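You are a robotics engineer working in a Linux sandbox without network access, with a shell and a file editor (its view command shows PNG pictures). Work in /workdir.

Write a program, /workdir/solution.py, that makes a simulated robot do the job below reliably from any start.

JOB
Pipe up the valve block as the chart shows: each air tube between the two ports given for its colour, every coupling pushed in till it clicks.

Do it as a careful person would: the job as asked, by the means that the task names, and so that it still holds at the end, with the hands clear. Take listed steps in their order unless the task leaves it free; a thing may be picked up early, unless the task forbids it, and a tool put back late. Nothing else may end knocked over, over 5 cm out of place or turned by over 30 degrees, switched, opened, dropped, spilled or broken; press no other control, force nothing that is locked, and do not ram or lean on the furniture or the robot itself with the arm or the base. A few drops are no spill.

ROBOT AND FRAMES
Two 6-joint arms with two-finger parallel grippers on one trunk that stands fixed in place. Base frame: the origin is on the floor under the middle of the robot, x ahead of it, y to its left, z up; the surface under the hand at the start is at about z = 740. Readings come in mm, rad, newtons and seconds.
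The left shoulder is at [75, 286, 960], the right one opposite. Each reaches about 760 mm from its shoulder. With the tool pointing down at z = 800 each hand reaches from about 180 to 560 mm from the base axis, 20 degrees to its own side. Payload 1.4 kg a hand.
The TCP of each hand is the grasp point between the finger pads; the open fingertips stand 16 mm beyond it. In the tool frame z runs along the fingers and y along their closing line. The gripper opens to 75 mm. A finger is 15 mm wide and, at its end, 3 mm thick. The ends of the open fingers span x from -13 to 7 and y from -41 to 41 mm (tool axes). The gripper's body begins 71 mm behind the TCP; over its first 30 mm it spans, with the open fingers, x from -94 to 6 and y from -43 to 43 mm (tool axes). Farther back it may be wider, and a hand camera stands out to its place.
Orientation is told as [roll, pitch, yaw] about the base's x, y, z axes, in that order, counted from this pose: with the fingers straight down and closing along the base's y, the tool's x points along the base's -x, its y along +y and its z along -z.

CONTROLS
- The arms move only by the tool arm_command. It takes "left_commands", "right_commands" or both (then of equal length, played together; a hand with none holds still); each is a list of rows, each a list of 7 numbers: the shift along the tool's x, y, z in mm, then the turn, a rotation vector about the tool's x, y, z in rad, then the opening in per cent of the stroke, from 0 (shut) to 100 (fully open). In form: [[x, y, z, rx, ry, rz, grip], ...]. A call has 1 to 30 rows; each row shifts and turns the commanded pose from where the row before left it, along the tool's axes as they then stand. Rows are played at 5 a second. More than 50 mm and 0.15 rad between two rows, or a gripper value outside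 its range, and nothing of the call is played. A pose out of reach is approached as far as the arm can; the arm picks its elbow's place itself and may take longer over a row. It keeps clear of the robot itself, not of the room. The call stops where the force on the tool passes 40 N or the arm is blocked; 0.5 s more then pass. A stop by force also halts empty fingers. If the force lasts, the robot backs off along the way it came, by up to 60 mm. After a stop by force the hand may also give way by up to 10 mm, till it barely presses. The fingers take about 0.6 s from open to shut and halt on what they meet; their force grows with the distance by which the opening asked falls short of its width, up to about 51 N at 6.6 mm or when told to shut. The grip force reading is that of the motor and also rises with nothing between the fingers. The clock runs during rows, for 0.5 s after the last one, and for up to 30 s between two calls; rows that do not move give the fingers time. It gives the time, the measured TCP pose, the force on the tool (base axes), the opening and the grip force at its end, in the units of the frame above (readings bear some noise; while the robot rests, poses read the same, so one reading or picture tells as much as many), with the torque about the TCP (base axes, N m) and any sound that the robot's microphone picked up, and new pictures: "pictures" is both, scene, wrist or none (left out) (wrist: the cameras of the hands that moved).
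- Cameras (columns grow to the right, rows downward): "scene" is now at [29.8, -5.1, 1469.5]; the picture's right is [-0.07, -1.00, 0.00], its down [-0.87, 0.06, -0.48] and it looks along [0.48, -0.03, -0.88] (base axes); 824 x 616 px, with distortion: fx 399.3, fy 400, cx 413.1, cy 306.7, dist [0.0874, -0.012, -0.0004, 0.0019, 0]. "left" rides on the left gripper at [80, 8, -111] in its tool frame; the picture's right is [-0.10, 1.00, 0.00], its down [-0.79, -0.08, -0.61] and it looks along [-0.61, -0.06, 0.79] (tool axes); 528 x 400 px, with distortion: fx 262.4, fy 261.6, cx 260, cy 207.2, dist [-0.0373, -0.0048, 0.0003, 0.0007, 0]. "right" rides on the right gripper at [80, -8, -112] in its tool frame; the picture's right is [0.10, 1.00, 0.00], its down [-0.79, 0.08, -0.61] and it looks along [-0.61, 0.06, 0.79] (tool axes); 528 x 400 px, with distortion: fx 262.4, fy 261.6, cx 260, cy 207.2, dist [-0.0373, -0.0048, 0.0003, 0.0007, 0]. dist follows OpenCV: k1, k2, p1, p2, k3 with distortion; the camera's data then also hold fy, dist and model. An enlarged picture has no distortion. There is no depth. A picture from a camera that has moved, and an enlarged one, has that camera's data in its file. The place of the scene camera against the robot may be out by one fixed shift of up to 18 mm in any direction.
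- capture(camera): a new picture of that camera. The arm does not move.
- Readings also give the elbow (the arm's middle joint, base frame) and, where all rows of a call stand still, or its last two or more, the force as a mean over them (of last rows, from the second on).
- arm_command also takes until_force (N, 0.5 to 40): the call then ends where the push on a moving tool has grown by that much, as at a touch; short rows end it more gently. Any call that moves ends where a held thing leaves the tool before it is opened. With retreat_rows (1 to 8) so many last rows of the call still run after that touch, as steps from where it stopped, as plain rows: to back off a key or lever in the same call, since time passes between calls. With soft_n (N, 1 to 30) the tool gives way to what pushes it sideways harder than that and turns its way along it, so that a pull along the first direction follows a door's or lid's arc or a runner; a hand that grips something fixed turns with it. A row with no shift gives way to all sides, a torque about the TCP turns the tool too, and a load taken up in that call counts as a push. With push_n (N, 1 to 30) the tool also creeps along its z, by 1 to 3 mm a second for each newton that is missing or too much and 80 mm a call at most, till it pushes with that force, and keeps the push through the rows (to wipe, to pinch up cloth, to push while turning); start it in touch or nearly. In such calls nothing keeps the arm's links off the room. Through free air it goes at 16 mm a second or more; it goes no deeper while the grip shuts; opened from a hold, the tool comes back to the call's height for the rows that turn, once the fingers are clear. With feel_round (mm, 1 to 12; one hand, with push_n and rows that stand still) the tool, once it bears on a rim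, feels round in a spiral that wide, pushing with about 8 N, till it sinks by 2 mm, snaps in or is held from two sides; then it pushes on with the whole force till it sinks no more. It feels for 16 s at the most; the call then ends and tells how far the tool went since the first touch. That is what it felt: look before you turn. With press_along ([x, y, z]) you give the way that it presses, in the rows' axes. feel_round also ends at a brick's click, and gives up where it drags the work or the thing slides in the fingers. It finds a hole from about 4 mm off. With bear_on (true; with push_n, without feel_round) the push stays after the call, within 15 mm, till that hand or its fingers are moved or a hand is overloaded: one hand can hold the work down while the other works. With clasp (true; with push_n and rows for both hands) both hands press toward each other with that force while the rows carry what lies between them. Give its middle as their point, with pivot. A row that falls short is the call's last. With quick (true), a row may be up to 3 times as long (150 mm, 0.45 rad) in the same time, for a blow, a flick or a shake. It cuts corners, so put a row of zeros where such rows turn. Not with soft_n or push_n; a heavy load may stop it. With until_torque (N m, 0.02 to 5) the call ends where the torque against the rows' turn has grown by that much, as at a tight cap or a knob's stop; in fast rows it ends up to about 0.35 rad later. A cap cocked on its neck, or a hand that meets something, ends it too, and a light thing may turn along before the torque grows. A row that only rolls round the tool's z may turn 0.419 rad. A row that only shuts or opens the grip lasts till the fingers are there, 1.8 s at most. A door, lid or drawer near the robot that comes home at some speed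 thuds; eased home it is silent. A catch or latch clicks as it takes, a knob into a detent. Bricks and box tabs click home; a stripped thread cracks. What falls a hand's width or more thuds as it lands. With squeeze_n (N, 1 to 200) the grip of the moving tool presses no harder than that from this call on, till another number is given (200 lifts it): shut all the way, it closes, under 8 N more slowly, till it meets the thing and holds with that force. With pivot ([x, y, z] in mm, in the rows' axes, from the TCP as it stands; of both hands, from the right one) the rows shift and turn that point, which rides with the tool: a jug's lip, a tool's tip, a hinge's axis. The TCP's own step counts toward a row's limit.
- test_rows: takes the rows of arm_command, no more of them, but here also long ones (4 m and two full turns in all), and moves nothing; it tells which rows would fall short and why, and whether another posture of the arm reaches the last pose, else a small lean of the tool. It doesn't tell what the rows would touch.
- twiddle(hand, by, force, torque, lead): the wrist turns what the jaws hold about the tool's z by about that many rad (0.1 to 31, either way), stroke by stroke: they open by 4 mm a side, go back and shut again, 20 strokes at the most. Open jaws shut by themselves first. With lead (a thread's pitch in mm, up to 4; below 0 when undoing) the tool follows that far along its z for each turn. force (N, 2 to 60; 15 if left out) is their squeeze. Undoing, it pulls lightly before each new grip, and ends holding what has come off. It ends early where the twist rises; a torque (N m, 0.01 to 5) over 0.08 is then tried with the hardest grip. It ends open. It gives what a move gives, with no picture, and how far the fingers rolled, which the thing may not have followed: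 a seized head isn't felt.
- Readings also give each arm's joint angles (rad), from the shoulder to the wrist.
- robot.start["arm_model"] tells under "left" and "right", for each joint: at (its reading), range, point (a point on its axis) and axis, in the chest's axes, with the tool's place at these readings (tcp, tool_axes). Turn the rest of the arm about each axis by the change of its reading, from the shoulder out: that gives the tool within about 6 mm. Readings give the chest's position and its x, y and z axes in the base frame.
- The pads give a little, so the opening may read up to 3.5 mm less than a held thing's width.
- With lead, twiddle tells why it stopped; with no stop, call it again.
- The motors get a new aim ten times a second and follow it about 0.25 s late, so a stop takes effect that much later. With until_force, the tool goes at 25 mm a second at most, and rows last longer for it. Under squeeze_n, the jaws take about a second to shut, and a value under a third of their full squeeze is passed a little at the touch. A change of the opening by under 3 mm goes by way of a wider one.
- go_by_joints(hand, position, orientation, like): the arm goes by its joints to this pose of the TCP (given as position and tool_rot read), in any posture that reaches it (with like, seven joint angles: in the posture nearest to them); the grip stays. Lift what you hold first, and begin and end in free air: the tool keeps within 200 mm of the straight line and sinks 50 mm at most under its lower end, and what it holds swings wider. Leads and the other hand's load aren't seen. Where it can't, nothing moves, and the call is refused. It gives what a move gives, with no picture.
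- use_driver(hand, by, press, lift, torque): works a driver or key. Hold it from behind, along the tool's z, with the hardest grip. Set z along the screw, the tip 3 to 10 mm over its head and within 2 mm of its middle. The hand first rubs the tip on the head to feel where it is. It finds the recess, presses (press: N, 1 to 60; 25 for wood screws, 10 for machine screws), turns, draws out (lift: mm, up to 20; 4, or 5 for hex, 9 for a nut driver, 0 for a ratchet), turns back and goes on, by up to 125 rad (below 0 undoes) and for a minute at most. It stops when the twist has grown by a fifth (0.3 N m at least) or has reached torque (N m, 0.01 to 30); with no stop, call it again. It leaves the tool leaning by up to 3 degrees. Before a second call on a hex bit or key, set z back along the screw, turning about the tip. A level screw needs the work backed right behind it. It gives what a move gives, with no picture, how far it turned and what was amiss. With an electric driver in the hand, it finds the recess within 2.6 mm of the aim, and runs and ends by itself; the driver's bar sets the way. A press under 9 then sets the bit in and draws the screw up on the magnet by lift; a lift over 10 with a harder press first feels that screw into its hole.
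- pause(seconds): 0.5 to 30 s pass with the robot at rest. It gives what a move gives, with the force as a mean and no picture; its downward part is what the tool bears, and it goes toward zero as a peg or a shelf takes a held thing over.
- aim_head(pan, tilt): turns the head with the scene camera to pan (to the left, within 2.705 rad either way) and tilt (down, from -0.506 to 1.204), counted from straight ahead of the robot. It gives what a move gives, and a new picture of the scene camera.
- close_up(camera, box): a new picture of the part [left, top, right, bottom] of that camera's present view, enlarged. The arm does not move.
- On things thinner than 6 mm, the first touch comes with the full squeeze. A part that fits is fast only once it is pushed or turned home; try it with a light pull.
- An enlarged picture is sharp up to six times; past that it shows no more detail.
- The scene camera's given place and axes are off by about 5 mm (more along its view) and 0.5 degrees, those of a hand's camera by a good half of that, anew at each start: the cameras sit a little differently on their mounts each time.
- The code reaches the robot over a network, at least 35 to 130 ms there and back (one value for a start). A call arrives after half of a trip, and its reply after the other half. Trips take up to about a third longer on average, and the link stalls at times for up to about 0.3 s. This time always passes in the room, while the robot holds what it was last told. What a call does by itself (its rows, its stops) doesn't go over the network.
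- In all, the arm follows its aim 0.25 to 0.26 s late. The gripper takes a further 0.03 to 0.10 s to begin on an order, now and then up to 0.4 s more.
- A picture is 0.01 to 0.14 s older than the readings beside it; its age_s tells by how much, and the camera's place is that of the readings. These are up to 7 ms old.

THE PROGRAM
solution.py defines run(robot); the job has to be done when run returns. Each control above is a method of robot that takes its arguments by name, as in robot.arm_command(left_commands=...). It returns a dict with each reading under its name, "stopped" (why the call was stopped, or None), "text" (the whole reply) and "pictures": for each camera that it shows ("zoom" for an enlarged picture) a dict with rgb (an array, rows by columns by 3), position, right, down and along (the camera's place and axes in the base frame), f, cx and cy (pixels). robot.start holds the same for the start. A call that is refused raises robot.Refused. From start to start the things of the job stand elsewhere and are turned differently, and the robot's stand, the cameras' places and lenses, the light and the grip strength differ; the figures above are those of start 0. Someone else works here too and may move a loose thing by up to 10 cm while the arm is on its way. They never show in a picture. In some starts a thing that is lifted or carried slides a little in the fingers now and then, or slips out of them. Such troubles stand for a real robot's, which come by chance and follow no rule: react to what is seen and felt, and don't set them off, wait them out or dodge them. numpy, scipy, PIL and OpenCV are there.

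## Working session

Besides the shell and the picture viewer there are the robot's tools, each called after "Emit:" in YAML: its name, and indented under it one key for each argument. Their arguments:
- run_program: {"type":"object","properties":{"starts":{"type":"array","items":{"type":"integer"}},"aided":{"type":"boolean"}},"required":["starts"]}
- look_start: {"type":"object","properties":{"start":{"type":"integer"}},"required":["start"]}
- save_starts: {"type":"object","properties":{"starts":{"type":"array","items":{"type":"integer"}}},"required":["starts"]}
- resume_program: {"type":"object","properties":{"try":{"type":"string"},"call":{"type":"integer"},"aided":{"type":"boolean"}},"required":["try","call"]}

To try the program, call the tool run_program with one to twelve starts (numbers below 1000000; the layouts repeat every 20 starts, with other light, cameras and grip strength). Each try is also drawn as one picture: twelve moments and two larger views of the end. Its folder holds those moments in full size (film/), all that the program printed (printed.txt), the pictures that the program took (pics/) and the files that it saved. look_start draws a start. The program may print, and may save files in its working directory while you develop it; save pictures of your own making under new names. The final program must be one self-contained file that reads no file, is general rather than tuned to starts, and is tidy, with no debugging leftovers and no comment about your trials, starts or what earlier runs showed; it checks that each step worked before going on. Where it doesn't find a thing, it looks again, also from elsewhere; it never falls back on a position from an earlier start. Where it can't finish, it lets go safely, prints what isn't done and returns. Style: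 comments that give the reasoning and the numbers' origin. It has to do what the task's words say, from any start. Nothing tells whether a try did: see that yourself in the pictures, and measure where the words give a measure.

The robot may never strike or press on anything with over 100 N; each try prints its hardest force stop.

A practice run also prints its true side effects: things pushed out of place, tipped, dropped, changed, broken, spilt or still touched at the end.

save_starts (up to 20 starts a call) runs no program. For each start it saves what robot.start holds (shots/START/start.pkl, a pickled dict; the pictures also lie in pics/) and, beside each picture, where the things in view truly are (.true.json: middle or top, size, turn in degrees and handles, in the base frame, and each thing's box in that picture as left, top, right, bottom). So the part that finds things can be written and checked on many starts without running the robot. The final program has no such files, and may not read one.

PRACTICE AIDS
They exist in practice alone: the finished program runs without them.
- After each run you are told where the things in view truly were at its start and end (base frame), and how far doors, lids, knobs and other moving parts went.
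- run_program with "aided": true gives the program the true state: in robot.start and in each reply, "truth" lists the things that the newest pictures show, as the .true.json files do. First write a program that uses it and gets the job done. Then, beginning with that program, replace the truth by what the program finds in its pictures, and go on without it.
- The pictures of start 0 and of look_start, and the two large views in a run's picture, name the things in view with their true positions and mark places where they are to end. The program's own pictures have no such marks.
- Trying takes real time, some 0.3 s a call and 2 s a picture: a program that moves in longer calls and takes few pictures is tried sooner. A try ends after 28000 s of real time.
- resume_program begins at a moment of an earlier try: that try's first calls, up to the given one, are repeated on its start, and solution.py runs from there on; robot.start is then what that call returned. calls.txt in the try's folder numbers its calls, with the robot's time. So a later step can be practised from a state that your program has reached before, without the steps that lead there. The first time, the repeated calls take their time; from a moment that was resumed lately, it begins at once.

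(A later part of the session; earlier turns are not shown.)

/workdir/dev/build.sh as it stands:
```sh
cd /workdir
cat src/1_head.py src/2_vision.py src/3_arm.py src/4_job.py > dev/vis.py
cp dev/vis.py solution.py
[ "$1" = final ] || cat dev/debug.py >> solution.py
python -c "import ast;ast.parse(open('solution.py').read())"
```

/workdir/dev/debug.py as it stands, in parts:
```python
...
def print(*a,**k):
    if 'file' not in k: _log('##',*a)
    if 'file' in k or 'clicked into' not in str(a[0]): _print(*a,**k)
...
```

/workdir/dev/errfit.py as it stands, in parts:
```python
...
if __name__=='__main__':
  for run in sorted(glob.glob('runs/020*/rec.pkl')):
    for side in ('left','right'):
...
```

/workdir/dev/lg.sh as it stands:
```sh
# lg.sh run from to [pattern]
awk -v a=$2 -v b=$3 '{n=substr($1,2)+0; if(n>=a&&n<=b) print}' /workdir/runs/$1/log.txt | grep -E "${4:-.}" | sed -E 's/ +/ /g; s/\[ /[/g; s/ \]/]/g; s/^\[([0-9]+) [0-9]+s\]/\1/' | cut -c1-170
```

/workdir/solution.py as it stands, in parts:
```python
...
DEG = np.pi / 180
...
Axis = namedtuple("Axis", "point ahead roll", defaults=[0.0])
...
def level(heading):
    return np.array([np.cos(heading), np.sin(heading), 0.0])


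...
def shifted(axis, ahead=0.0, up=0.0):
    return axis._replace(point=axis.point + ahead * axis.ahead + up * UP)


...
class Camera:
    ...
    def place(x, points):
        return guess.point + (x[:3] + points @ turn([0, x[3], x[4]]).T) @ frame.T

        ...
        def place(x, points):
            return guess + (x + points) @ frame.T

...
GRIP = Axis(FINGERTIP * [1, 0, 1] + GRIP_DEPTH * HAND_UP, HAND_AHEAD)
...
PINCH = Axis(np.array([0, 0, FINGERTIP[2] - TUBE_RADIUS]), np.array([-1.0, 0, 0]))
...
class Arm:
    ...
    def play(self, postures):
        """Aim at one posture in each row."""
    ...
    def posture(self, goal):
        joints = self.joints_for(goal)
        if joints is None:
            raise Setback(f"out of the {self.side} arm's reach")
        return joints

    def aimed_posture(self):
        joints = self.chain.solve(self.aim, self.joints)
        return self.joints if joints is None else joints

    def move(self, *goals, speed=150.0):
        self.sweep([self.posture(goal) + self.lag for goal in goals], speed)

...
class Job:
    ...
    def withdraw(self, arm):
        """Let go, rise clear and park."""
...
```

View /tmp/a.png

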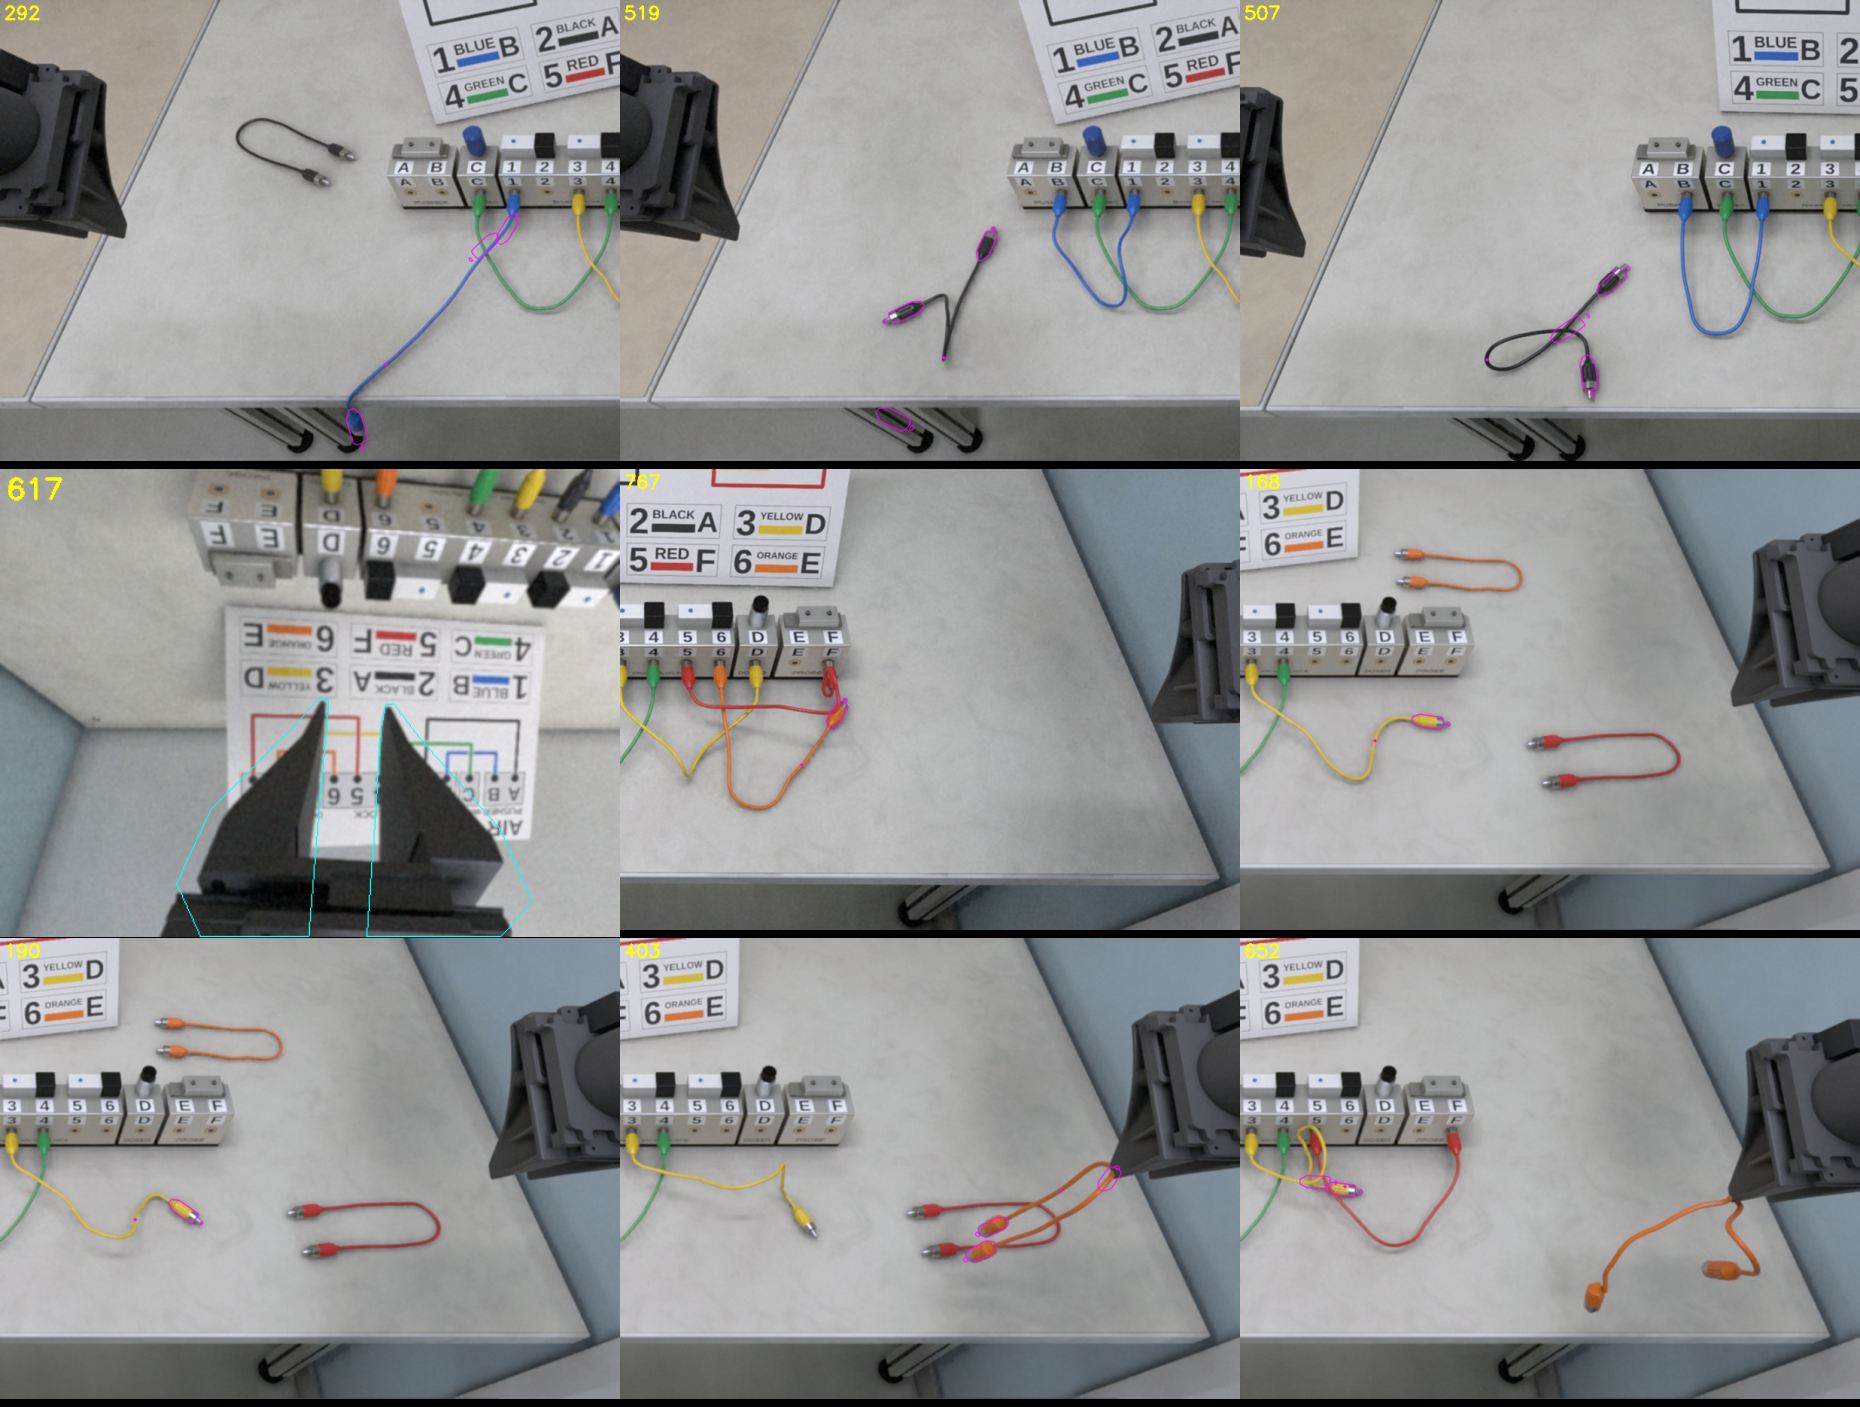

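```bash
cd /workdir && for s in 10 3 1; do echo == $s; sh dev/lg.sh 021_start$s 0 9999 'survey|plan' | python -c "
import sys,re
for l in sys.stdin:
    if 'survey' in l: print();print(*l.split()[:3:2],*[f'h{float(h):.0f}({float(a):.0f},{float(b):.0f})' for h,a,b in re.findall(r'h(\S+) p\S+ r\S+ L\[(\S+) (\S+)\]',l)],end=' ')
    else: m=re.findall(r\"'(\w+)'\",l);print('->',*[x[0] for x in m],end='')
"; done
```

```text
== 10

== 3

== 1
Traceback (most recent call last):
  File "<string>", line 4, in <module>
    if 'survey' in l: print();print(*l.split()[:3:2],*[f'h{float(h):.0f}({float(a):.0f},{float(b):.0f})' for h,a,b in re.findall(r'h(\S+) p\S+ r\S+ L\[(\S+) (\S+)\]',l)],end=' ')
                                                                                         ~~~~~^^^
ValueError: could not convert string to float: "372.6]'"
Traceback (most recent call last):
  File "<string>", line 4, in <module>
    if 'survey' in l: print();print(*l.split()[:3:2],*[f'h{float(h):.0f}({float(a):.0f},{float(b):.0f})' for h,a,b in re.findall(r'h(\S+) p\S+ r\S+ L\[(\S+) (\S+)\]',l)],end=' ')
                                                                                         ~~~~~^^^
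ValueError: could not convert string to float: "339.]'"
Traceback (most recent call last):
  File "<string>", line 4, in <module>
    if 'survey' in l: print();print(*l.split()[:3:2],*[f'h{float(h):.0f}({float(a):.0f},{float(b):.0f})' for h,a,b in re.findall(r'h(\S+) p\S+ r\S+ L\[(\S+) (\S+)\]',l)],end=' ')
                                                                                         ~~~~~^^^
ValueError: could not convert string to float: "183.5]'"
```

```bash
cd /workdir && cat > dev/flow.py <<'E'
import sys,re,glob
for pat in sys.argv[1:]:
  for d in sorted(glob.glob('/workdir/runs/'+pat)):
    print('\n==',d.split('/')[-1],end='');last=None
    for l in open(d+'/log.txt'):
        n=l[1:].split()[0] if l[0]=='[' else ''
        if '] survey' in l:
            c=l.split()[3]
            print('\n'+c if c!=last else '|',n,*[f'{float(h):.0f}°({float(a):.0f},{float(b):.0f})' for h,a,b in re.findall(r'h(\S+) p\S+ r\S+ L\[\s*([-\d.]+)\s+([-\d.]+)',l)],end=' ');last=c
        elif '] plan' in l: print('>'+''.join(x[0] for x in re.findall(r"'(\w+)'",l)),end=' ')
        elif '##' in l and 'clicked into' not in l and 'Not done' not in l: print('!'+n,l.split(':',1)[-1].strip().replace('the ','')[:42],end=' ')
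        elif 'thud' in l: print('THUD',end=' ')
print()
E
python dev/flow.py '021*'
```

```text
== 021_start1
green 34 -78°(-113,174) -79°(-64,184) >Cl | 55 -22°(-75,109) -26°(-101,38) >Pl4 | 90 30°(-70,98) >PlC 
yellow 123 94°(-54,-357) 95°(-3,-355) >Cr | 143 24°(-72,-121) 25°(-94,-64) >Pr3 !179 something is in right hand's way | 185 17°(-86,-75) -33°(-79,-123) >PrD | 219 84°(-76,-83) >Pr3 
blue 261 -82°(0,301) -82°(-49,294) >Cl | 282 -29°(-104,168) -24°(-73,238) >Pl1 | 323 32°(-68,227) >PlB 
orange 357 114°(66,-329) 115°(112,-309) >Cr !370 tube is not in fingers | 375 113°(117,-324) 113°(75,-349) >Cr !388 tube is not in fingers | 393 113°(68,-338) 115°(116,-320) >Cr !407 tube is not in fingers | 412 113°(67,-338) 116°(117,-322) >Cr !414 tube is not where it was seen | 417 112°(67,-338) 116°(116,-321) >Cr | 437 19°(-89,-185) 30°(-75,-220) >Pr6 
black 471 -72°(136,278) -85°(185,291) >Cl !483 tube is not in fingers | 488 -70°(184,292) -73°(136,281) >Cl | 507 -40°(-98,264) -160°(-193,269) >Cl !519 tube is not in fingers | 524 -40°(-98,264) -170°(-192,268) >Cl | 544 174°(-216,282) -63°(-131,231) >Pl2 | 608 -71°(-254,-556) > | 618 > !618 no loose end is seen that a hand can take 
red 620 77°(-116,-228) 76°(-165,-216) >Cr | 640 25°(-69,-336) 27°(-94,-270) >Pr5 | 680 -56°(-78,-232) >PrF 
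orange 721 -38°(-71,-203) >PrE !762 coupling did not click into port E | 768 -34°(-54,-229) >Cr | 800 -51°(-107,-257) >PrE !813 something is in right hand's way | 817 -52°(-107,-257) >PrE !842 something is in right hand's way | 846 -52°(-107,-257) >PrE !859 something is in right hand's way | 863 -52°(-107,-257) >PrE !876 something is in right hand's way 
black 880 -71°(-253,-567) > | 890 > !890 no loose end is seen that a hand can take 
== 021_start10
green 34 -82°(-84,365) -81°(-35,373) >Cl | 60 -26°(-66,86) -28°(-102,24) >Pl4 | 99 21°(-63,74) >PlC 
yellow 135 110°(-54,-325) 111°(-6,-309) >Cr | 158 29°(-99,-58) 29°(-75,-113) >Pr3 | 198 -35°(-69,-96) >PrD 
blue 231 -115°(-54,239) -115°(-8,219) >Cl | 256 -44°(-182,365) -52°(-192,377) >Pl1 | 292 -152°(-260,241) >Cl | 315 -17°(-93,229) >PlB 
orange 350 91°(71,-310) 90°(121,-311) >Cr !362 tube is not in fingers | 367 91°(71,-309) 91°(121,-309) >Cr | 389 32°(-76,-228) 25°(-100,-205) >Pr6 | 428 -35°(-72,-212) >PrE 
black 467 -117°(90,342) -114°(52,371) >Cl !478 tube is not in fingers | 483 -118°(89,342) -113°(53,374) >Cl !488 tube is not where it was seen | 492 -118°(89,342) -114°(54,374) >Cl | 519 -11°(-58,274) 121°(-135,341) >Cl | 541 2°(-218,358) -39°(-212,279) >Cl !545 tube is not where it was seen | 549 1°(-218,358) -39°(-212,279) >Cl !563 tube is not in fingers 
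red 568 71°(-152,-294) 71°(-105,-312) >Pr5 | 604 -71°(-100,-256) >PrF 
black 643 -38°(-211,281) 11°(-222,355) >Cl !654 tube is not in fingers | 659 12°(-222,355) -42°(-212,280) > | 669 > !669 no loose end is seen that a hand can take 
== 021_start3
green 36 -127°(-143,309) -125°(-182,339) >Cl | 57 -28°(-102,35) -28°(-79,101) >Pr4 | 91 28°(-77,90) >PlC 
yellow 128 59°(-72,-234) 59°(-115,-208) >Pr3 | 169 -99°(-62,-186) >Cr | 191 -132°(-87,-178) >Cr | 212 -150°(-94,-181) >Cr !217 tube is not where it was seen | 221 -162°(-95,-178) >Cr | 243 -128°(-72,-214) >Cr 
blue 265 -128°(-112,209) -127°(-150,242) >Cl | 286 -30°(-100,216) -23°(-68,285) >Pl1 | 323 49°(-62,269) >PlB 
orange 365 85°(201,-218) 84°(150,-213) >Cr !379 tube is not in fingers | 384 83°(201,-218) 85°(150,-218) >Cr !400 tube is not in fingers | 404 117°(-139,-378) 114°(-109,-401) >Cr !417 tube is not in fingers | 422 165°(-116,-424) 125°(-155,-402) >Cr !434 tube is not in fingers | 439 166°(-119,-426) 148°(-154,-435) >Cr !443 tube is not where it was seen | 447 116°(-147,-410) -58°(-48,-548) >Cr !449 tube is not where it was seen 
black 453 -107°(36,274) -70°(-250,-574) >Cl | 473 -32°(-65,278) -33°(-113,235) >Pl2 | 507 56°(-64,245) >PlA 
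red 542 105°(-89,-329) 98°(-138,-342) >Cr | 564 34°(-57,-248) 28°(-100,-226) >Pr5 | 608 -45°(-57,-225) >PrF 
yellow 653 -99°(-61,-83) >Cr | 672 -53°(-64,-95) >PrD 
orange 717 -120°(-101,-106) -141°(-45,-84) > | 727 -106°(-45,-66) 42°(-17,-105) > !727 no loose end is seen that a hand can take 
```

```bash
cd /workdir && sh dev/lg.sh 021_start1 143 185 | cut -c1-130; echo; sh dev/lg.sh 021_start1 721 765 | cut -c1-130;  sh dev/lg.sh 021_start1 800 845 | cut -c1-130; python dev/ov.py c4 w460 021_start1 162 168 723 735 745 750 802 822 021_start10 469 471 485 488
```

```text
143 survey yellow ['[412.2 -128.1 747.] h23.9 p-0.3 r0 L[-72.3 -121.2]', '[389.9 -70.5 747.] h25.4 p-0.3 r0 L[-94.5 -63.7]'] 545
143 plan ('Plugging', 'right', '[389.9 -70.5 747.] h25.4 p-0.3 r0', '3') 0.3s
145 sight [392.8 -70.5 746.7] h25.2 p-2.7 r0 d [2.6 -1.2 -0.2] [0.84, 0.85]
146 settle 1 [1.4 0.8 0.3]
147 sight [392.4 -70.6 746.9] h25.1 p-1.5 r0 d [-0.4 0. 0.1] [0.91, 0.92]
152 settle 5 [-0.8 0.4 -0.4]
154 opening 0.0 12.2 [393. -69.7 750.3] h25.3 p-1.0 r0
156 held [-1. -0.1 -3.6] yaw,pitch [0. 0.6] tip [-1. -0. -3.2] [0.85] 12.2
158 ports ['[1.4 1.2 1.9]1.00', '[1.8 1.2 1.5]1.00', '[2.1 1.2 1.3]0.76', '[1.4 1. 1.4]1.00']
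158 learn right moved [-1.1 -0.8 -1.5] [-0.2 0.1 -0.] err [-5.7 -7.1 -0.4] [7.1 0.9 -4.2]
161 settle 2 [0.4 0.7 0.8]
162 held [-0.9 -0.1 -3.6] yaw,pitch [0.3 0.4] tip [-0.9 0. -3.4] [0.81] 12.2
163 ports ['[0.3 -1.3 1.7]0.36', '[2.6 -0.7 0.9]0.58']
163 learn right moved [-1.9 0.8 -1.6] [-0.2 -0.5 0.1] err [-6.9 -6.2 -1.3] [6.9 0.3 -4.1]
166 settle 3 [-1.1 1.1 -0.2]
167 held [0. -0.1 -3.8] yaw,pitch [0.3 0.4] tip [0. 0.1 -3.6] [0.81] 12.2
168 ports ['[0.7 2.8 0.]0.67', '[0.8 2.5 0.]0.72']
168 learn right moved [0.3 -2.4 -0.3] [-0. 0. -0.1] err [-6.4 -8.7 -1.5] [6.9 0.2 -4.3]
179 ## yellow: something is in the right hand's way
180 put down 12.2 [390.9 -74.4 753.6] h24.8 p0.5 r-0
181 opening 26.0 26.2 [390.1 -74.5 752.8] h24.9 p0.3 r0
185 survey yellow ['[398.1 -81.9 747.] h16.8 p-0.4 r0 L[-86.4 -75.]', '[405.7 -130. 747.] h-33.1 p-0.2 r0 L[-78.8 -123.2]'] 559
185 plan ('Plugging', 'right', '[405.7 -130. 747.] h-33.1 p-0.2 r0', 'D') 0.2s

721 survey orange ['[413.8 -209.7 747.] h-38.0 p-0.2 r0 L[-70.8 -202.9]'] 447
721 plan ('Plugging', 'right', '[413.8 -209.7 747.] h-38.0 p-0.2 r0', 'E') 0.1s
723 sight [409.1 -207.6 748.8] h-35.6 p-2.6 r0 d [-5. -1.2 1.8] [0.79, 0.8]
724 settle 1 [-0.5 0.9 1.2]
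725 sight [409.3 -207.5 748.1] h-35.3 p-1.9 r0 d [0.1 0.2 -0.7] [0.76, 0.73]
727 settle 2 [0.2 0.6 0.6]
729 opening 0.0 12.3 [409.7 -207.1 748.4] h-35.4 p-2.0 r-0
731 held [-0.3 -0.1 -0.7] yaw,pitch [0.7 0.4] tip [-0.3 0.2 -0.5] [0.85] 12.2
733 ports ['[0. 0.8 0.5]0.33']
733 learn right moved [0. -0.6 -0.4] [-0.1 0. -0.1] err [-4.9 -7. 3.2] [6.7 -1. -4.2]
736 settle 2 [-0.7 -0.8 0.1]
737 held [-0.1 -0.1 -1.] yaw,pitch [0.6 1.2] tip [-0.1 0.2 -0.4] [0.77] 12.2
738 ports ['[-0.8 3.7 4.9]0.38']
738 learn right moved [0. -3.5 -4.5] [0.1 0.2 -0.2] err [-5. -11. -0.5] [6.9 -0.8 -4.2]
742 settle 4 [-0.3 -0.2 -0.9]
743 held [-0.2 -0.2 -0.7] yaw,pitch [0.4 0.5] tip [-0.2 0.1 -0.5] [0.81] 12.2
744 ports ['[0.3 -2.2 -4.5]0.31']
744 learn right moved [1.2 2.1 4.] [-0. 0. 0.1] err [-3.7 -9. 3.4] [6.8 -0.7 -4.1]
749 settle 5 [0.5 0.4 -0.4]
751 press 6 tip [2.9 -2.7 1.4] h-0.1 p-0.0 r0 F [-6.6, -0.4, -3.2] 12.2
752 press 22 tip [5.6 -0.4 -0.3] h0.6 p-0.1 r0 F [-2.2, -0.3, 1.6] 12.2
753 press -6 tip [3.1 1.3 -1.3] h0.7 p-1.2 r0 F [1.9, -0.6, 2.8] 12.2
754 press -3 tip [5.7 -1.8 0.4] h0.3 p-0.6 r0 F [0.1, 1.1, -1.3] 12.2
755 press 6 tip [7.1 -2.4 0.5] h-0.1 p0.4 r0 F [-8.1, -1.4, -0.8] 12.2
756 press 26 tip [5.6 -0.9 -0.3] h0.5 p-0.1 r0 F [-4.3, -0.6, 1.9] 12.2
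757 press -6 tip [3.2 0.8 -1.2] h0.7 p-1.0 r0 F [2.9, -0.4, 1.8] 12.2
758 press -3 tip [5.1 -0. 0.1] h0.3 p-0.7 r0 F [-0.9, -0.5, 0.6] 12.2
759 press 6 tip [7.1 -1.9 1.1] h-0.2 p0.1 r0 F [-6.2, -0.5, -3.2] 12.2
760 HEARD None STOP stopped in row 8 (right hand): the arm was blocked; the commanded pose is now the measured one
761 press 0 tip [2. -1.2 0.1] h0.0 p1.7 r0 F [-2.6, -0.3, 2.4] 12.2
762 ## orange: the coupling did not click into port E
763 put down 12.2 [426.6 -246.6 766.1] h27.4 p8.5 r1
764 opening 26.0 26.4 [427.2 -250.2 765.8] h26.8 p8.2 r0
800 survey orange ['[377.8 -264.1 747.] h-51.4 p-0.2 r0 L[-106.8 -257.2]'] 469
800 plan ('Plugging', 'right', '[377.8 -264.1 747.] h-51.4 p-0.2 r0', 'E') 0.1s
802 sight [374.5 -263.4 747.8] h-52.2 p-2.4 r0 d [-2.6 -2.2 0.8] [0.83, 0.84]
813 ## orange: something is in the right hand's way
817 survey orange ['[377.8 -264.1 747.] h-51.7 p-0.3 r0 L[-106.8 -257.2]'] 469
817 plan ('Plugging', 'right', '[377.8 -264.1 747.] h-51.7 p-0.3 r0', 'E') 0.1s
819 sight [375. -263.6 747.1] h-52.6 p-2.2 r0 d [-2.1 -1.8 0.1] [0.9, 0.89]
830 settle 11 [1.3 3.7 0.8]
831 sight [374.9 -262.7 746.8] h-52.2 p-1.1 r0 d [-0.7 0.4 -0.4] [0.76, 0.82]
842 ## orange: something is in the right hand's way
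```

View /tmp/a.png

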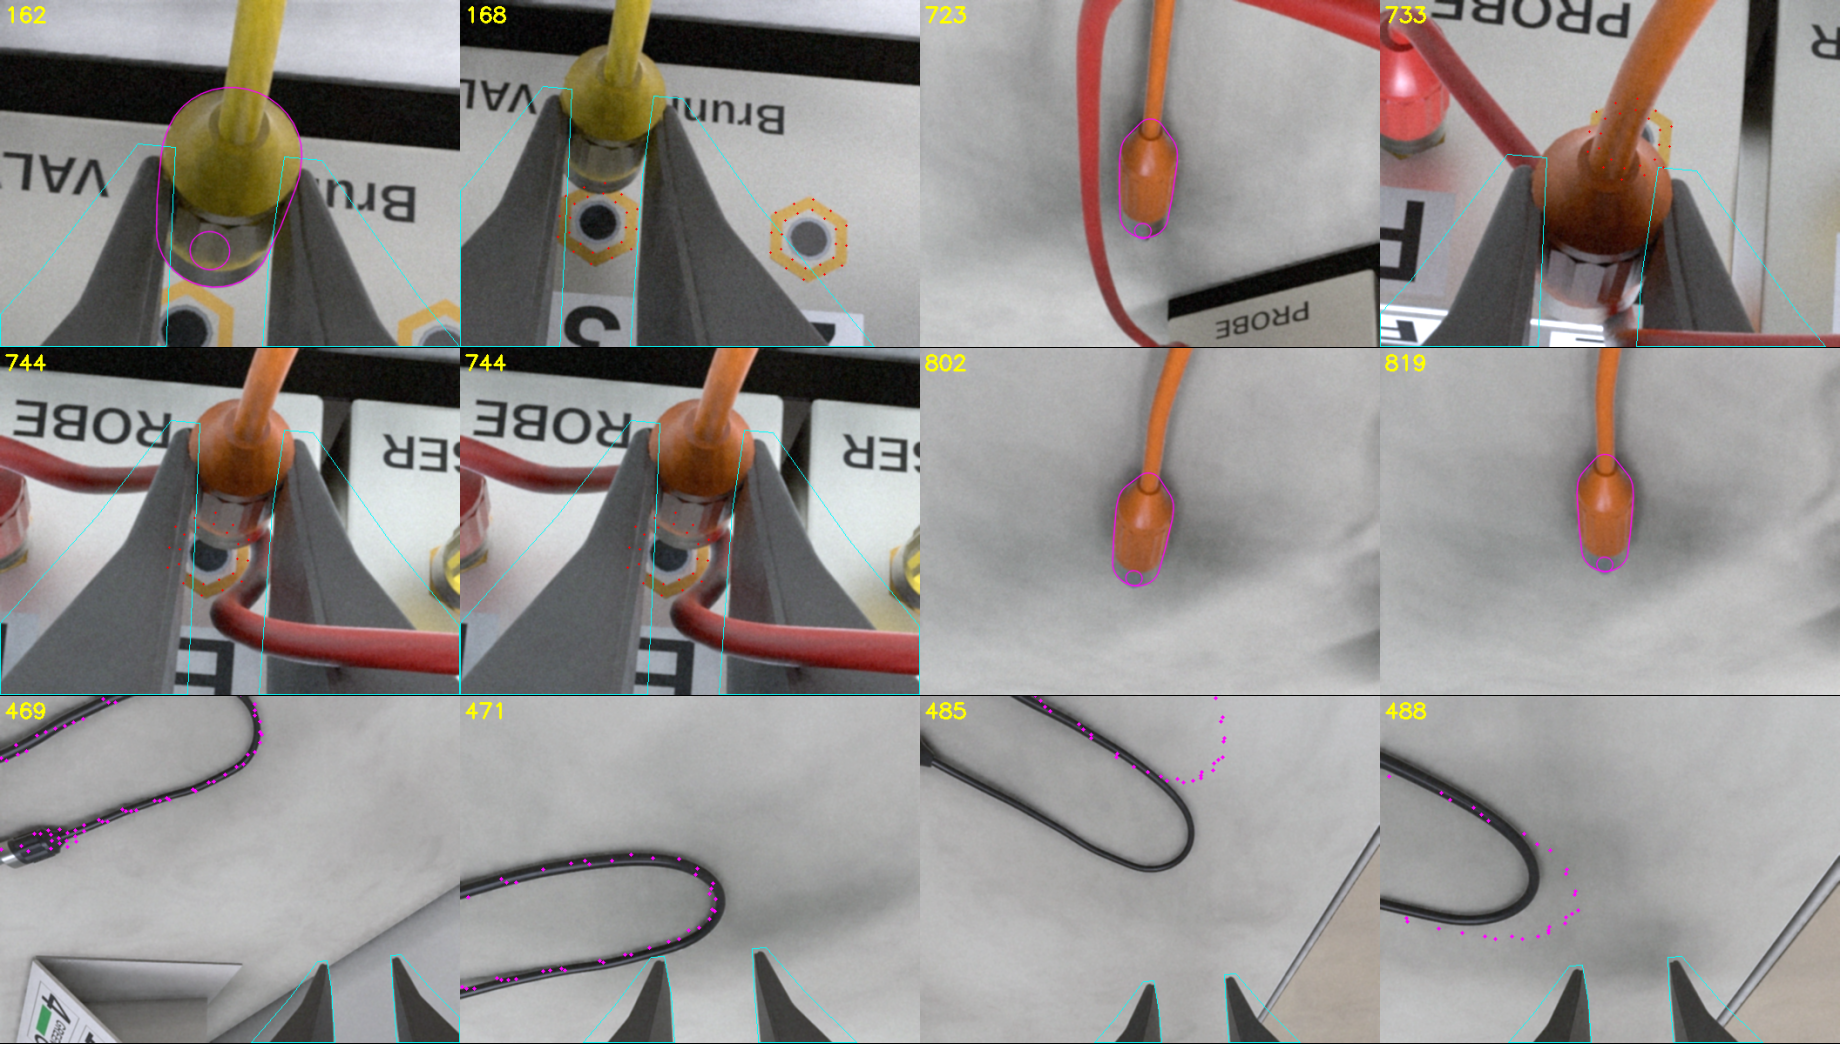

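```bash
cd /workdir && sh dev/build.sh final
cat >> solution.py <<'E'

def run(robot):
    import pickle
    np.set_printoptions(precision=0,suppress=True,linewidth=200)
    j=Job(robot);rec=[];log=open('log.txt','w')
    for a in j.arms: j.withdraw(a)
    if robot.start['left_position'][1]>460:
      for a in j.arms[:1]:
        o=a.outward
        for hold,x,y,z,h in [(0,400,550,900,-70),(0,420,450,900,-90),(0,380,400,900,-20),(0,330,250,900,30),(0,380,250,900,60),(0,380,100,900,50),(0,350,-50,900,-50),(0,400,-100,900,-80),(0,500,560,900,-90),(0,600,500,900,-60),(0,560,500,880,0),(0,450,400,900,20),(0,600,400,880,-30),
                          (1,450,300,900,0),(1,400,450,900,15),(1,400,500,900,-50),(1,500,450,880,-20),(1,300,350,900,0),(1,350,250,900,60),(1,400,150,900,60),(1,380,-80,900,-60),(1,450,500,950,-80),(1,450,400,950,90)]:
            a.held=PINCH if hold else GRIP
            try:
                g=Axis(np.array([x,y*o,z],float),level(h*o*DEG));a.move(g,speed=250);a.play([a.aimed_posture()])
            except Setback as e: continue
            r=robot.capture(camera=a.side);p=dict(r['pictures'][a.side]);p['shape']=p.pop('rgb').shape
            rec.append((a.side,hold,a.joints,tuple(a.read),p,r['truth']))
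      s={k:v for k,v in robot.start.items() if k!='pictures'}
      pickle.dump((s,rec),open('rec.pkl','wb'));print(len(rec))
    else:
      a=j.arms[1]
      for g in (Axis(np.array([380,-256,790.]),level(-48*DEG)),Axis(np.array([430,20,800.]),level(4*DEG))):
        a.move(shifted(g,up=110),shifted(g,up=40));q=a.posture(g);a.move(g,speed=60)
        for k in range(12):
            print(a.lag*1000,(a.joints-q)*1000,(a.place.point-g.point)*10,file=log)
            a.lag=np.clip(a.lag+.7*(q-a.joints),-.06,.06);a.play([q+a.lag])
        print(file=log)
      for d in list(range(0,70,10))+list(range(50,-70,-10))+list(range(-50,10,10)):
        a.play([q+d/1000*np.array([.3,.3,.3,1,1,1])]);print(d,(a.joints-q)*1000,file=log)
E
```

```text
(no output)
```

Emit:
run_program:
  starts: [10,1]
  aided: true

```text
start 10: the program ran to its end; ended at 50 s after 47 calls; force stops 0; side effects: none; picture: runs/022_start10/film.png
truly, at the start (base frame, mm): blue air tube middle [479.0, 356.0, 744.0]; blue coupling middle [426.0, 282.0, 747.0], turned 156.0 degrees; blue coupling middle [471.0, 261.0, 747.0], turned 156.0 degrees; black air tube middle [591.0, 481.0, 743.0]; black coupling middle [527.0, 412.0, 747.0], turned 153.0 degrees; black coupling middle [572.0, 390.0, 747.0], turned 153.0 degrees; yellow air tube middle [481.0, -337.0, 743.0]; yellow coupling middle [428.0, -259.0, 747.0], turned 19.0 degrees; yellow coupling middle [476.0, -243.0, 747.0], turned 19.0 degrees; green air tube middle [414.0, 502.0, 743.0]; green coupling middle [403.0, 408.0, 747.0], turned -171.0 degrees; green coupling middle [452.0, 416.0, 747.0], turned -171.0 degrees; red air tube middle [327.0, -325.0, 743.0]; red coupling middle [337.0, -232.0, 747.0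], turned -21.0 degrees; red coupling middle [383.0, -250.0, 747.0], turned -21.0 degrees; orange air tube middle [582.0, -338.0, 743.0]
truly, at the end (base frame, mm): blue air tube middle [479.0, 356.0, 744.0]; blue coupling middle [426.0, 282.0, 747.0], turned 156.0 degrees; blue coupling middle [471.0, 261.0, 747.0], turned 156.0 degrees; black air tube middle [591.0, 481.0, 743.0]; black coupling middle [527.0, 412.0, 747.0], turned 153.0 degrees; black coupling middle [572.0, 390.0, 747.0], turned 153.0 degrees; yellow air tube middle [481.0, -337.0, 743.0]; yellow coupling middle [428.0, -259.0, 747.0], turned 19.0 degrees; yellow coupling middle [476.0, -243.0, 747.0], turned 19.0 degrees; green air tube middle [414.0, 502.0, 743.0]; green coupling middle [403.0, 408.0, 747.0], turned -171.0 degrees; green coupling middle [452.0, 416.0, 747.0], turned -171.0 degrees; red air tube middle [327.0, -325.0, 743.0]; red coupling middle [337.0, -232.0, 747.0], turned -21.0 degrees; red coupling middle [383.0, -250.0, 747.0], turned -21.0 degrees; orange air tube middle [582.0, -338.0, 743.0]
15

start 1: the program ran to its end; ended at 53 s after 55 calls; force stops 0; side effects: none; picture: runs/022_start1/film.png
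truly, at the start (base frame, mm): blue air tube middle [449.0, 384.0, 743.0]; blue coupling middle [438.0, 290.0, 747.0], turned -172.0 degrees; blue coupling middle [487.0, 298.0, 747.0], turned -172.0 degrees; black air tube middle [625.0, 369.0, 743.0]; black coupling middle [625.0, 275.0, 747.0], turned -164.0 degrees; black coupling middle [673.0, 289.0, 747.0], turned -164.0 degrees; yellow air tube middle [461.0, -430.0, 743.0]; yellow coupling middle [431.0, -340.0, 747.0], turned 3.0 degrees; yellow coupling middle [481.0, -338.0, 747.0], turned 3.0 degrees; green air tube middle [382.0, 263.0, 743.0]; green coupling middle [374.0, 169.0, 747.0], turned -169.0 degrees; green coupling middle [423.0, 179.0, 747.0], turned -169.0 degrees; red air tube middle [324.0, -298.0, 743.0]; red coupling middle [323.0, -204.0, 747.0], turned -14.0 degrees; red coupling middle [372.0, -217.0, 747.0], turned -14.0 degrees; orange air tube middle [605.0, -384.0, 743.0]
truly, at the end (base frame, mm): blue air tube middle [449.0, 384.0, 743.0]; blue coupling middle [438.0, 290.0, 747.0], turned -172.0 degrees; blue coupling middle [487.0, 298.0, 747.0], turned -172.0 degrees; black air tube middle [625.0, 369.0, 743.0]; black coupling middle [625.0, 275.0, 747.0], turned -164.0 degrees; black coupling middle [673.0, 289.0, 747.0], turned -164.0 degrees; green air tube middle [382.0, 263.0, 743.0]; green coupling middle [374.0, 169.0, 747.0], turned -169.0 degrees; green coupling middle [423.0, 179.0, 747.0], turned -169.0 degrees; red air tube middle [324.0, -298.0, 743.0]; red coupling middle [323.0, -204.0, 747.0], turned -14.0 degrees; red coupling middle [372.0, -217.0, 747.0], turned -14.0 degrees; chart middle [728.0, -44.0, 873.0], turned -92.0 degrees
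```

```bash
cd /workdir && cat runs/022_start1/log.txt; sed -i "s#runs/020\*/rec.pkl#runs/022_start10/rec.pkl#" dev/errfit.py; python dev/errfit.py 2>&1 | head -2
```

```text
[0. 0. 0. 0. 0. 0.] [  1.   0. -12.  12.  -2.   5.] [22. 16. 19.]
[-1. -0.  9. -8.  2. -3.] [ 0.  1. -0.  3. -2.  3.] [-5.  4. -4.]
[ -1.  -1.   9. -10.   3.  -5.] [-1.  1. -0.  2. -3.  1.] [-3.  1. -4.]
[ -0.  -1.   9. -11.   5.  -6.] [ -2.   1.  10. -15.   2.  -9.] [-10. -17. -16.]
[ 2. -2.  2. -1.  4.  0.] [ -0.  -1.   7.  -9.   1. -11.] [-8. -7. -7.]
[ 2. -1. -2.  6.  4.  8.] [ 2. -0.  1.  0.  5.  4.] [-2. -2.  2.]
[ 0. -1. -3.  5.  0.  5.] [-1. -0. -3.  2. -4.  3.] [7. 6. 4.]
[ 1. -1. -1.  4.  3.  3.] [ 3. -0. -2.  2.  4.  4.] [6. 4. 7.]
[-1. -1.  1.  2. -0.  0.] [ 2.  0. -2.  2.  4.  4.] [7. 3. 7.]
[-2. -1.  2.  1. -3. -3.] [ 0.  1. -4.  7.  1.  4.] [ 1. -2.  3.]
[-2. -2.  5. -4. -4. -5.] [-0.  0.  2. -8. -0. -8.] [ 6. -0. -1.]
[-2. -2.  4.  1. -4.  0.] [ 1.  1.  0. -4.  1. -6.] [ 4.  1. -2.]

[-2. -3.  4.  4. -5.  4.] [-3. -8.  0.  5. -3.  6.] [ 6. -6. 28.]
[-0.  2.  3.  1. -3. -0.] [-3. -1.  0.  5. -3.  2.] [ -3. -13.  -3.]
[ 2.  3.  3. -3. -1. -2.] [-3. -1.  1.  2. -3. -1.] [  0. -10.  -0.]
[ 3.  4.  2. -4.  2. -1.] [-3. -1.  1.  2. -3. -1.] [  0. -10.  -0.]
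[ 5.  5.  2. -6.  4.  0.] [ 2.  4. -1. -4.  4.  3.] [ 2. 10. -8.]
[ 4.  2.  2. -2.  1. -1.] [ 3.  4. -1. -4.  5.  3.] [ 0. 12. -7.]
[ 1. -0.  3.  0. -3. -4.] [-1.  2.  2. -3. -5. -5.] [ -4.   0. -13.]
[ 2. -2.  2.  2.  1. -1.] [ 3.  4. -2.  5. -3.  3.] [-21.   9. -20.]
[-0. -5.  3. -1.  3. -3.] [-0.  2.  1. -1. -1. -2.] [ -3.  -2. -11.]
[-0. -6.  3. -0.  4. -1.] [ 2. -0.  1. -2.  2. -2.] [-3.  3. -0.]
[-1. -6.  2.  1.  3. -0.] [ 2. -0.  1. -2.  2. -1.] [-3.  2. -1.]
[-2. -6.  1.  3.  1.  0.] [ 0.  0.  1. -2.  2. -2.] [ 1. -2. -1.]

0 [-1.  0. -1.  1. -3. -3.]
10 [2. 0. 0. 7. 8. 3.]
20 [ 5.  4.  4. 16. 17. 17.]
30 [ 5.  5.  8. 26. 22. 26.]
40 [11. 10.  7. 44. 37. 37.]
50 [15. 11. 13. 43. 47. 45.]
60 [17. 17. 13. 63. 55. 59.]
50 [16. 18. 14. 45. 52. 52.]
40 [14. 18.  8. 45. 43. 44.]
30 [12. 17.  7. 33. 36. 38.]
20 [10. 13.  7. 22. 25. 25.]
10 [ 5. 13. -4. 19. 14. 16.]
0 [ 2.  9. -2.  6.  1.  3.]
-10 [-3.  7. -6. -6. -7. -7.]
-20 [ -6.   5.  -7. -14. -20. -17.]
-30 [ -6.   1. -11. -27. -24. -26.]
-40 [-10.  -5. -15. -40. -39. -39.]
-50 [-12.  -5. -23. -42. -42. -47.]
-60 [-16.  -8. -23. -54. -56. -55.]
-50 [-16.  -9. -20. -53. -53. -51.]
-40 [-11.  -8.  -9. -46. -41. -44.]
-30 [-10.  -8. -11. -33. -28. -32.]
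-20 [-10.  -6. -12. -24. -24. -23.]
-10 [ -7.  -6. -11. -11. -15. -16.]
0 [ -5.  -2.  -1. -11.  -6. -10.]
022_start10 l 11 med 2.68 p90 14.07 [ -2.3   8.8  -5.8   6.3  -1.5  -1.  -15.9  -6.2 -19.7  -0.1   1.1   0.1   0.   -0.   -0. ]
022_start10 l 11 med 0.48 p90 3.76 [ -0.6   1.   -3.2  11.8  -1.1   0.9   2.8  -4.6  -9.9  -0.8  -0.8  -0.   36.4   0.5 -26.6]
```

```bash
cd /workdir && sh dev/build.sh final
cat >> solution.py <<'E'

def run(robot):
    np.set_printoptions(precision=0,suppress=True,linewidth=200)
    log=open('log.txt','w');print(robot.start['text'],file=log)
    q0=np.array(robot.start['right_joint angles']);p0=np.array(robot.start['right_position'])
    def show(r): print((np.array(r['right_joint angles'])-q0)*1000,(np.array(r['right_position'])-p0)*10,r['right_ft_force'],r['right_moment'],file=log)
    for k in range(5): show(robot.pause(seconds=0.5))
    print(robot.test_rows(right_commands=[[0,0,0,0,0,0,0]])['text'],file=log)
    for d in (2,2,2,-2,-2,-2,-2,-2,-2): r=robot.arm_command(right_commands=[[0,d,0,0,0,0,0]]);show(r)
    print(r['text'],file=log)
E
```

```text
(no output)
```

Emit:
resume_program:
  try: "021_start1"
  call: 178

```text
start 1: the program ran to its end; ended at 224 s after 15 calls; force stops 0; side effects: air yellow a is still touched; picture: runs/023_start1/film.png
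truly, at the start (base frame, mm): blue air tube middle [449.0, 384.0, 743.0]; blue coupling middle [438.0, 290.0, 747.0], turned -172.0 degrees; blue coupling middle [487.0, 298.0, 747.0], turned -172.0 degrees; black air tube middle [625.0, 369.0, 743.0]; black coupling middle [625.0, 275.0, 747.0], turned -164.0 degrees; black coupling middle [673.0, 289.0, 747.0], turned -164.0 degrees; yellow air tube middle [461.0, -430.0, 743.0]; yellow coupling middle [431.0, -340.0, 747.0], turned 3.0 degrees; yellow coupling middle [481.0, -338.0, 747.0], turned 3.0 degrees; green air tube middle [382.0, 263.0, 743.0]; green coupling middle [374.0, 169.0, 747.0], turned -169.0 degrees; green coupling middle [423.0, 179.0, 747.0], turned -169.0 degrees; red air tube middle [324.0, -298.0, 743.0]; red coupling middle [323.0, -204.0, 747.0], turned -14.0 degrees; red coupling middle [372.0, -217.0, 747.0], turned -14.0 degrees; orange air tube middle [605.0, -384.0, 743.0]
truly, at the end (base frame, mm): blue air tube middle [449.0, 384.0, 743.0]; blue coupling middle [438.0, 290.0, 747.0], turned -172.0 degrees; blue coupling middle [487.0, 298.0, 747.0], turned -172.0 degrees; black air tube middle [625.0, 369.0, 743.0]; black coupling middle [625.0, 275.0, 747.0], turned -164.0 degrees; black coupling middle [673.0, 289.0, 747.0], turned -164.0 degrees; yellow air tube middle [362.0, -16.0, 754.0]; yellow coupling middle [460.0, 19.0, 780.0], turned -90.0 degrees; yellow coupling middle [426.0, -106.0, 747.0], turned -127.0 degrees; green air tube middle [392.0, 62.0, 767.0]; green coupling middle [473.0, -15.0, 782.0], turned -90.0 degrees; green coupling middle [473.0, 140.0, 782.0], turned -90.0 degrees; red air tube middle [324.0, -298.0, 743.0]; red coupling middle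 [323.0, -204.0, 747.0], turned -14.0 degrees; red coupling middle [372.0, -217.0, 747.0], turned -14.0 degrees; orange air tube middle [605.0, -384.0, 743.0]
```

```bash
cd /workdir && grep -v '^left\|^chest' runs/023*/log.txt | cut -c1-260
```

```text
clock: 211.4
right_position: [450.3, 21.7, 800.2]
right_tool_rot: [-0.15, -0.686, 0.164]
right_ft_force: [-0.3, 0.2, 0.5]
right_moment: [-0.02, 0.03, 0.02]
right_finger_gap: 12.2
right_gripper_force: 59.8
right_joint angles: [0.812, 0.789, 0.0, 1.543, 0.319, 2.091, 0.569]
right_elbow: [202.8, -149.2, 1146.0]
right joints allow a turn about the tool's z of: [1.396, -2.618]
head pan, tilt: [0.002, 1.002]
[0. 0. 0. 0. 0. 0. 0.] [0. 0. 0.] [-0.2, -0.7, 0.7] [-0.03, -0.01, 0.03]
[0. 0. 0. 0. 0. 0. 0.] [0. 0. 0.] [-0.3, -0.5, 0.1] [0.01, 0.03, -0.02]
[0. 0. 0. 0. 0. 0. 0.] [0. 0. 0.] [0.2, 0.5, 0.4] [0.01, 0.04, 0.0]
[0. 0. 0. 0. 0. 0. 0.] [ 0. -1. -1.] [0.0, -0.3, -0.2] [0.01, 0.02, -0.01]
[0. 0. 0. 0. 0. 0. 0.] [ 0. -1. -1.] [-0.5, 0.0, 0.3] [-0.05, -0.01, 0.04]
every row is in reach
[ 1.  5.  0. -4.  0.  0.  0.] [  1.   6. -13.] [-1.5, -1.5, -0.5] [0.0, 0.01, -0.02]
[  3.  12.   0. -14.   4.   2.   3.] [  5.  29. -20.] [-3.0, -4.2, 0.7] [0.05, -0.03, 0.0]
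[  5.  14.   0. -19.   6.   2.   5.] [  7.  38. -19.] [-1.4, -1.0, -0.1] [-0.04, -0.03, 0.03]
[  7.  16.   0. -19.   9.   5.   5.] [  1.  33. -20.] [-3.1, -4.5, 0.3] [0.07, -0.01, -0.02]
[  3.  14.   0. -19.  11.   5.   3.] [ 12.  20. -17.] [-0.4, 0.3, 0.2] [0.05, -0.04, 0.03]
[ 0. 12.  0. -9.  6.  5.  0.] [  5.  -6. -38.] [2.2, 2.0, -0.6] [-0.05, 0.0, 0.01]
[ 0.  9.  0.  0.  2.  5. -2.] [ -3. -25. -42.] [0.2, 0.2, -0.2] [-0.01, 0.01, 0.0]
[-6.  7.  0.  9. -5.  5. -7.] [  1. -50. -51.] [0.5, 0.7, -0.2] [-0.01, 0.01, -0.01]
[ -7.   2.   0.  16. -10.   3.  -9.] [  4. -67. -43.] [3.4, 3.5, -2.0] [-0.02, 0.01, -0.03]
clock: 224.2
right_position: [450.7, 15.0, 795.9]
right_tool_rot: [-0.166, -0.681, 0.171]
right_ft_force: [3.4, 3.5, -2.0]
right_moment: [-0.02, 0.01, -0.03]
right_finger_gap: 12.2
right_gripper_force: 59.9
right_joint angles: [0.805, 0.791, 0.0, 1.559, 0.309, 2.094, 0.56]
right_elbow: [203.9, -150.9, 1146.1]
right joints allow a turn about the tool's z of: [1.396, -2.618]
head pan, tilt: [0.002, 1.002]
```

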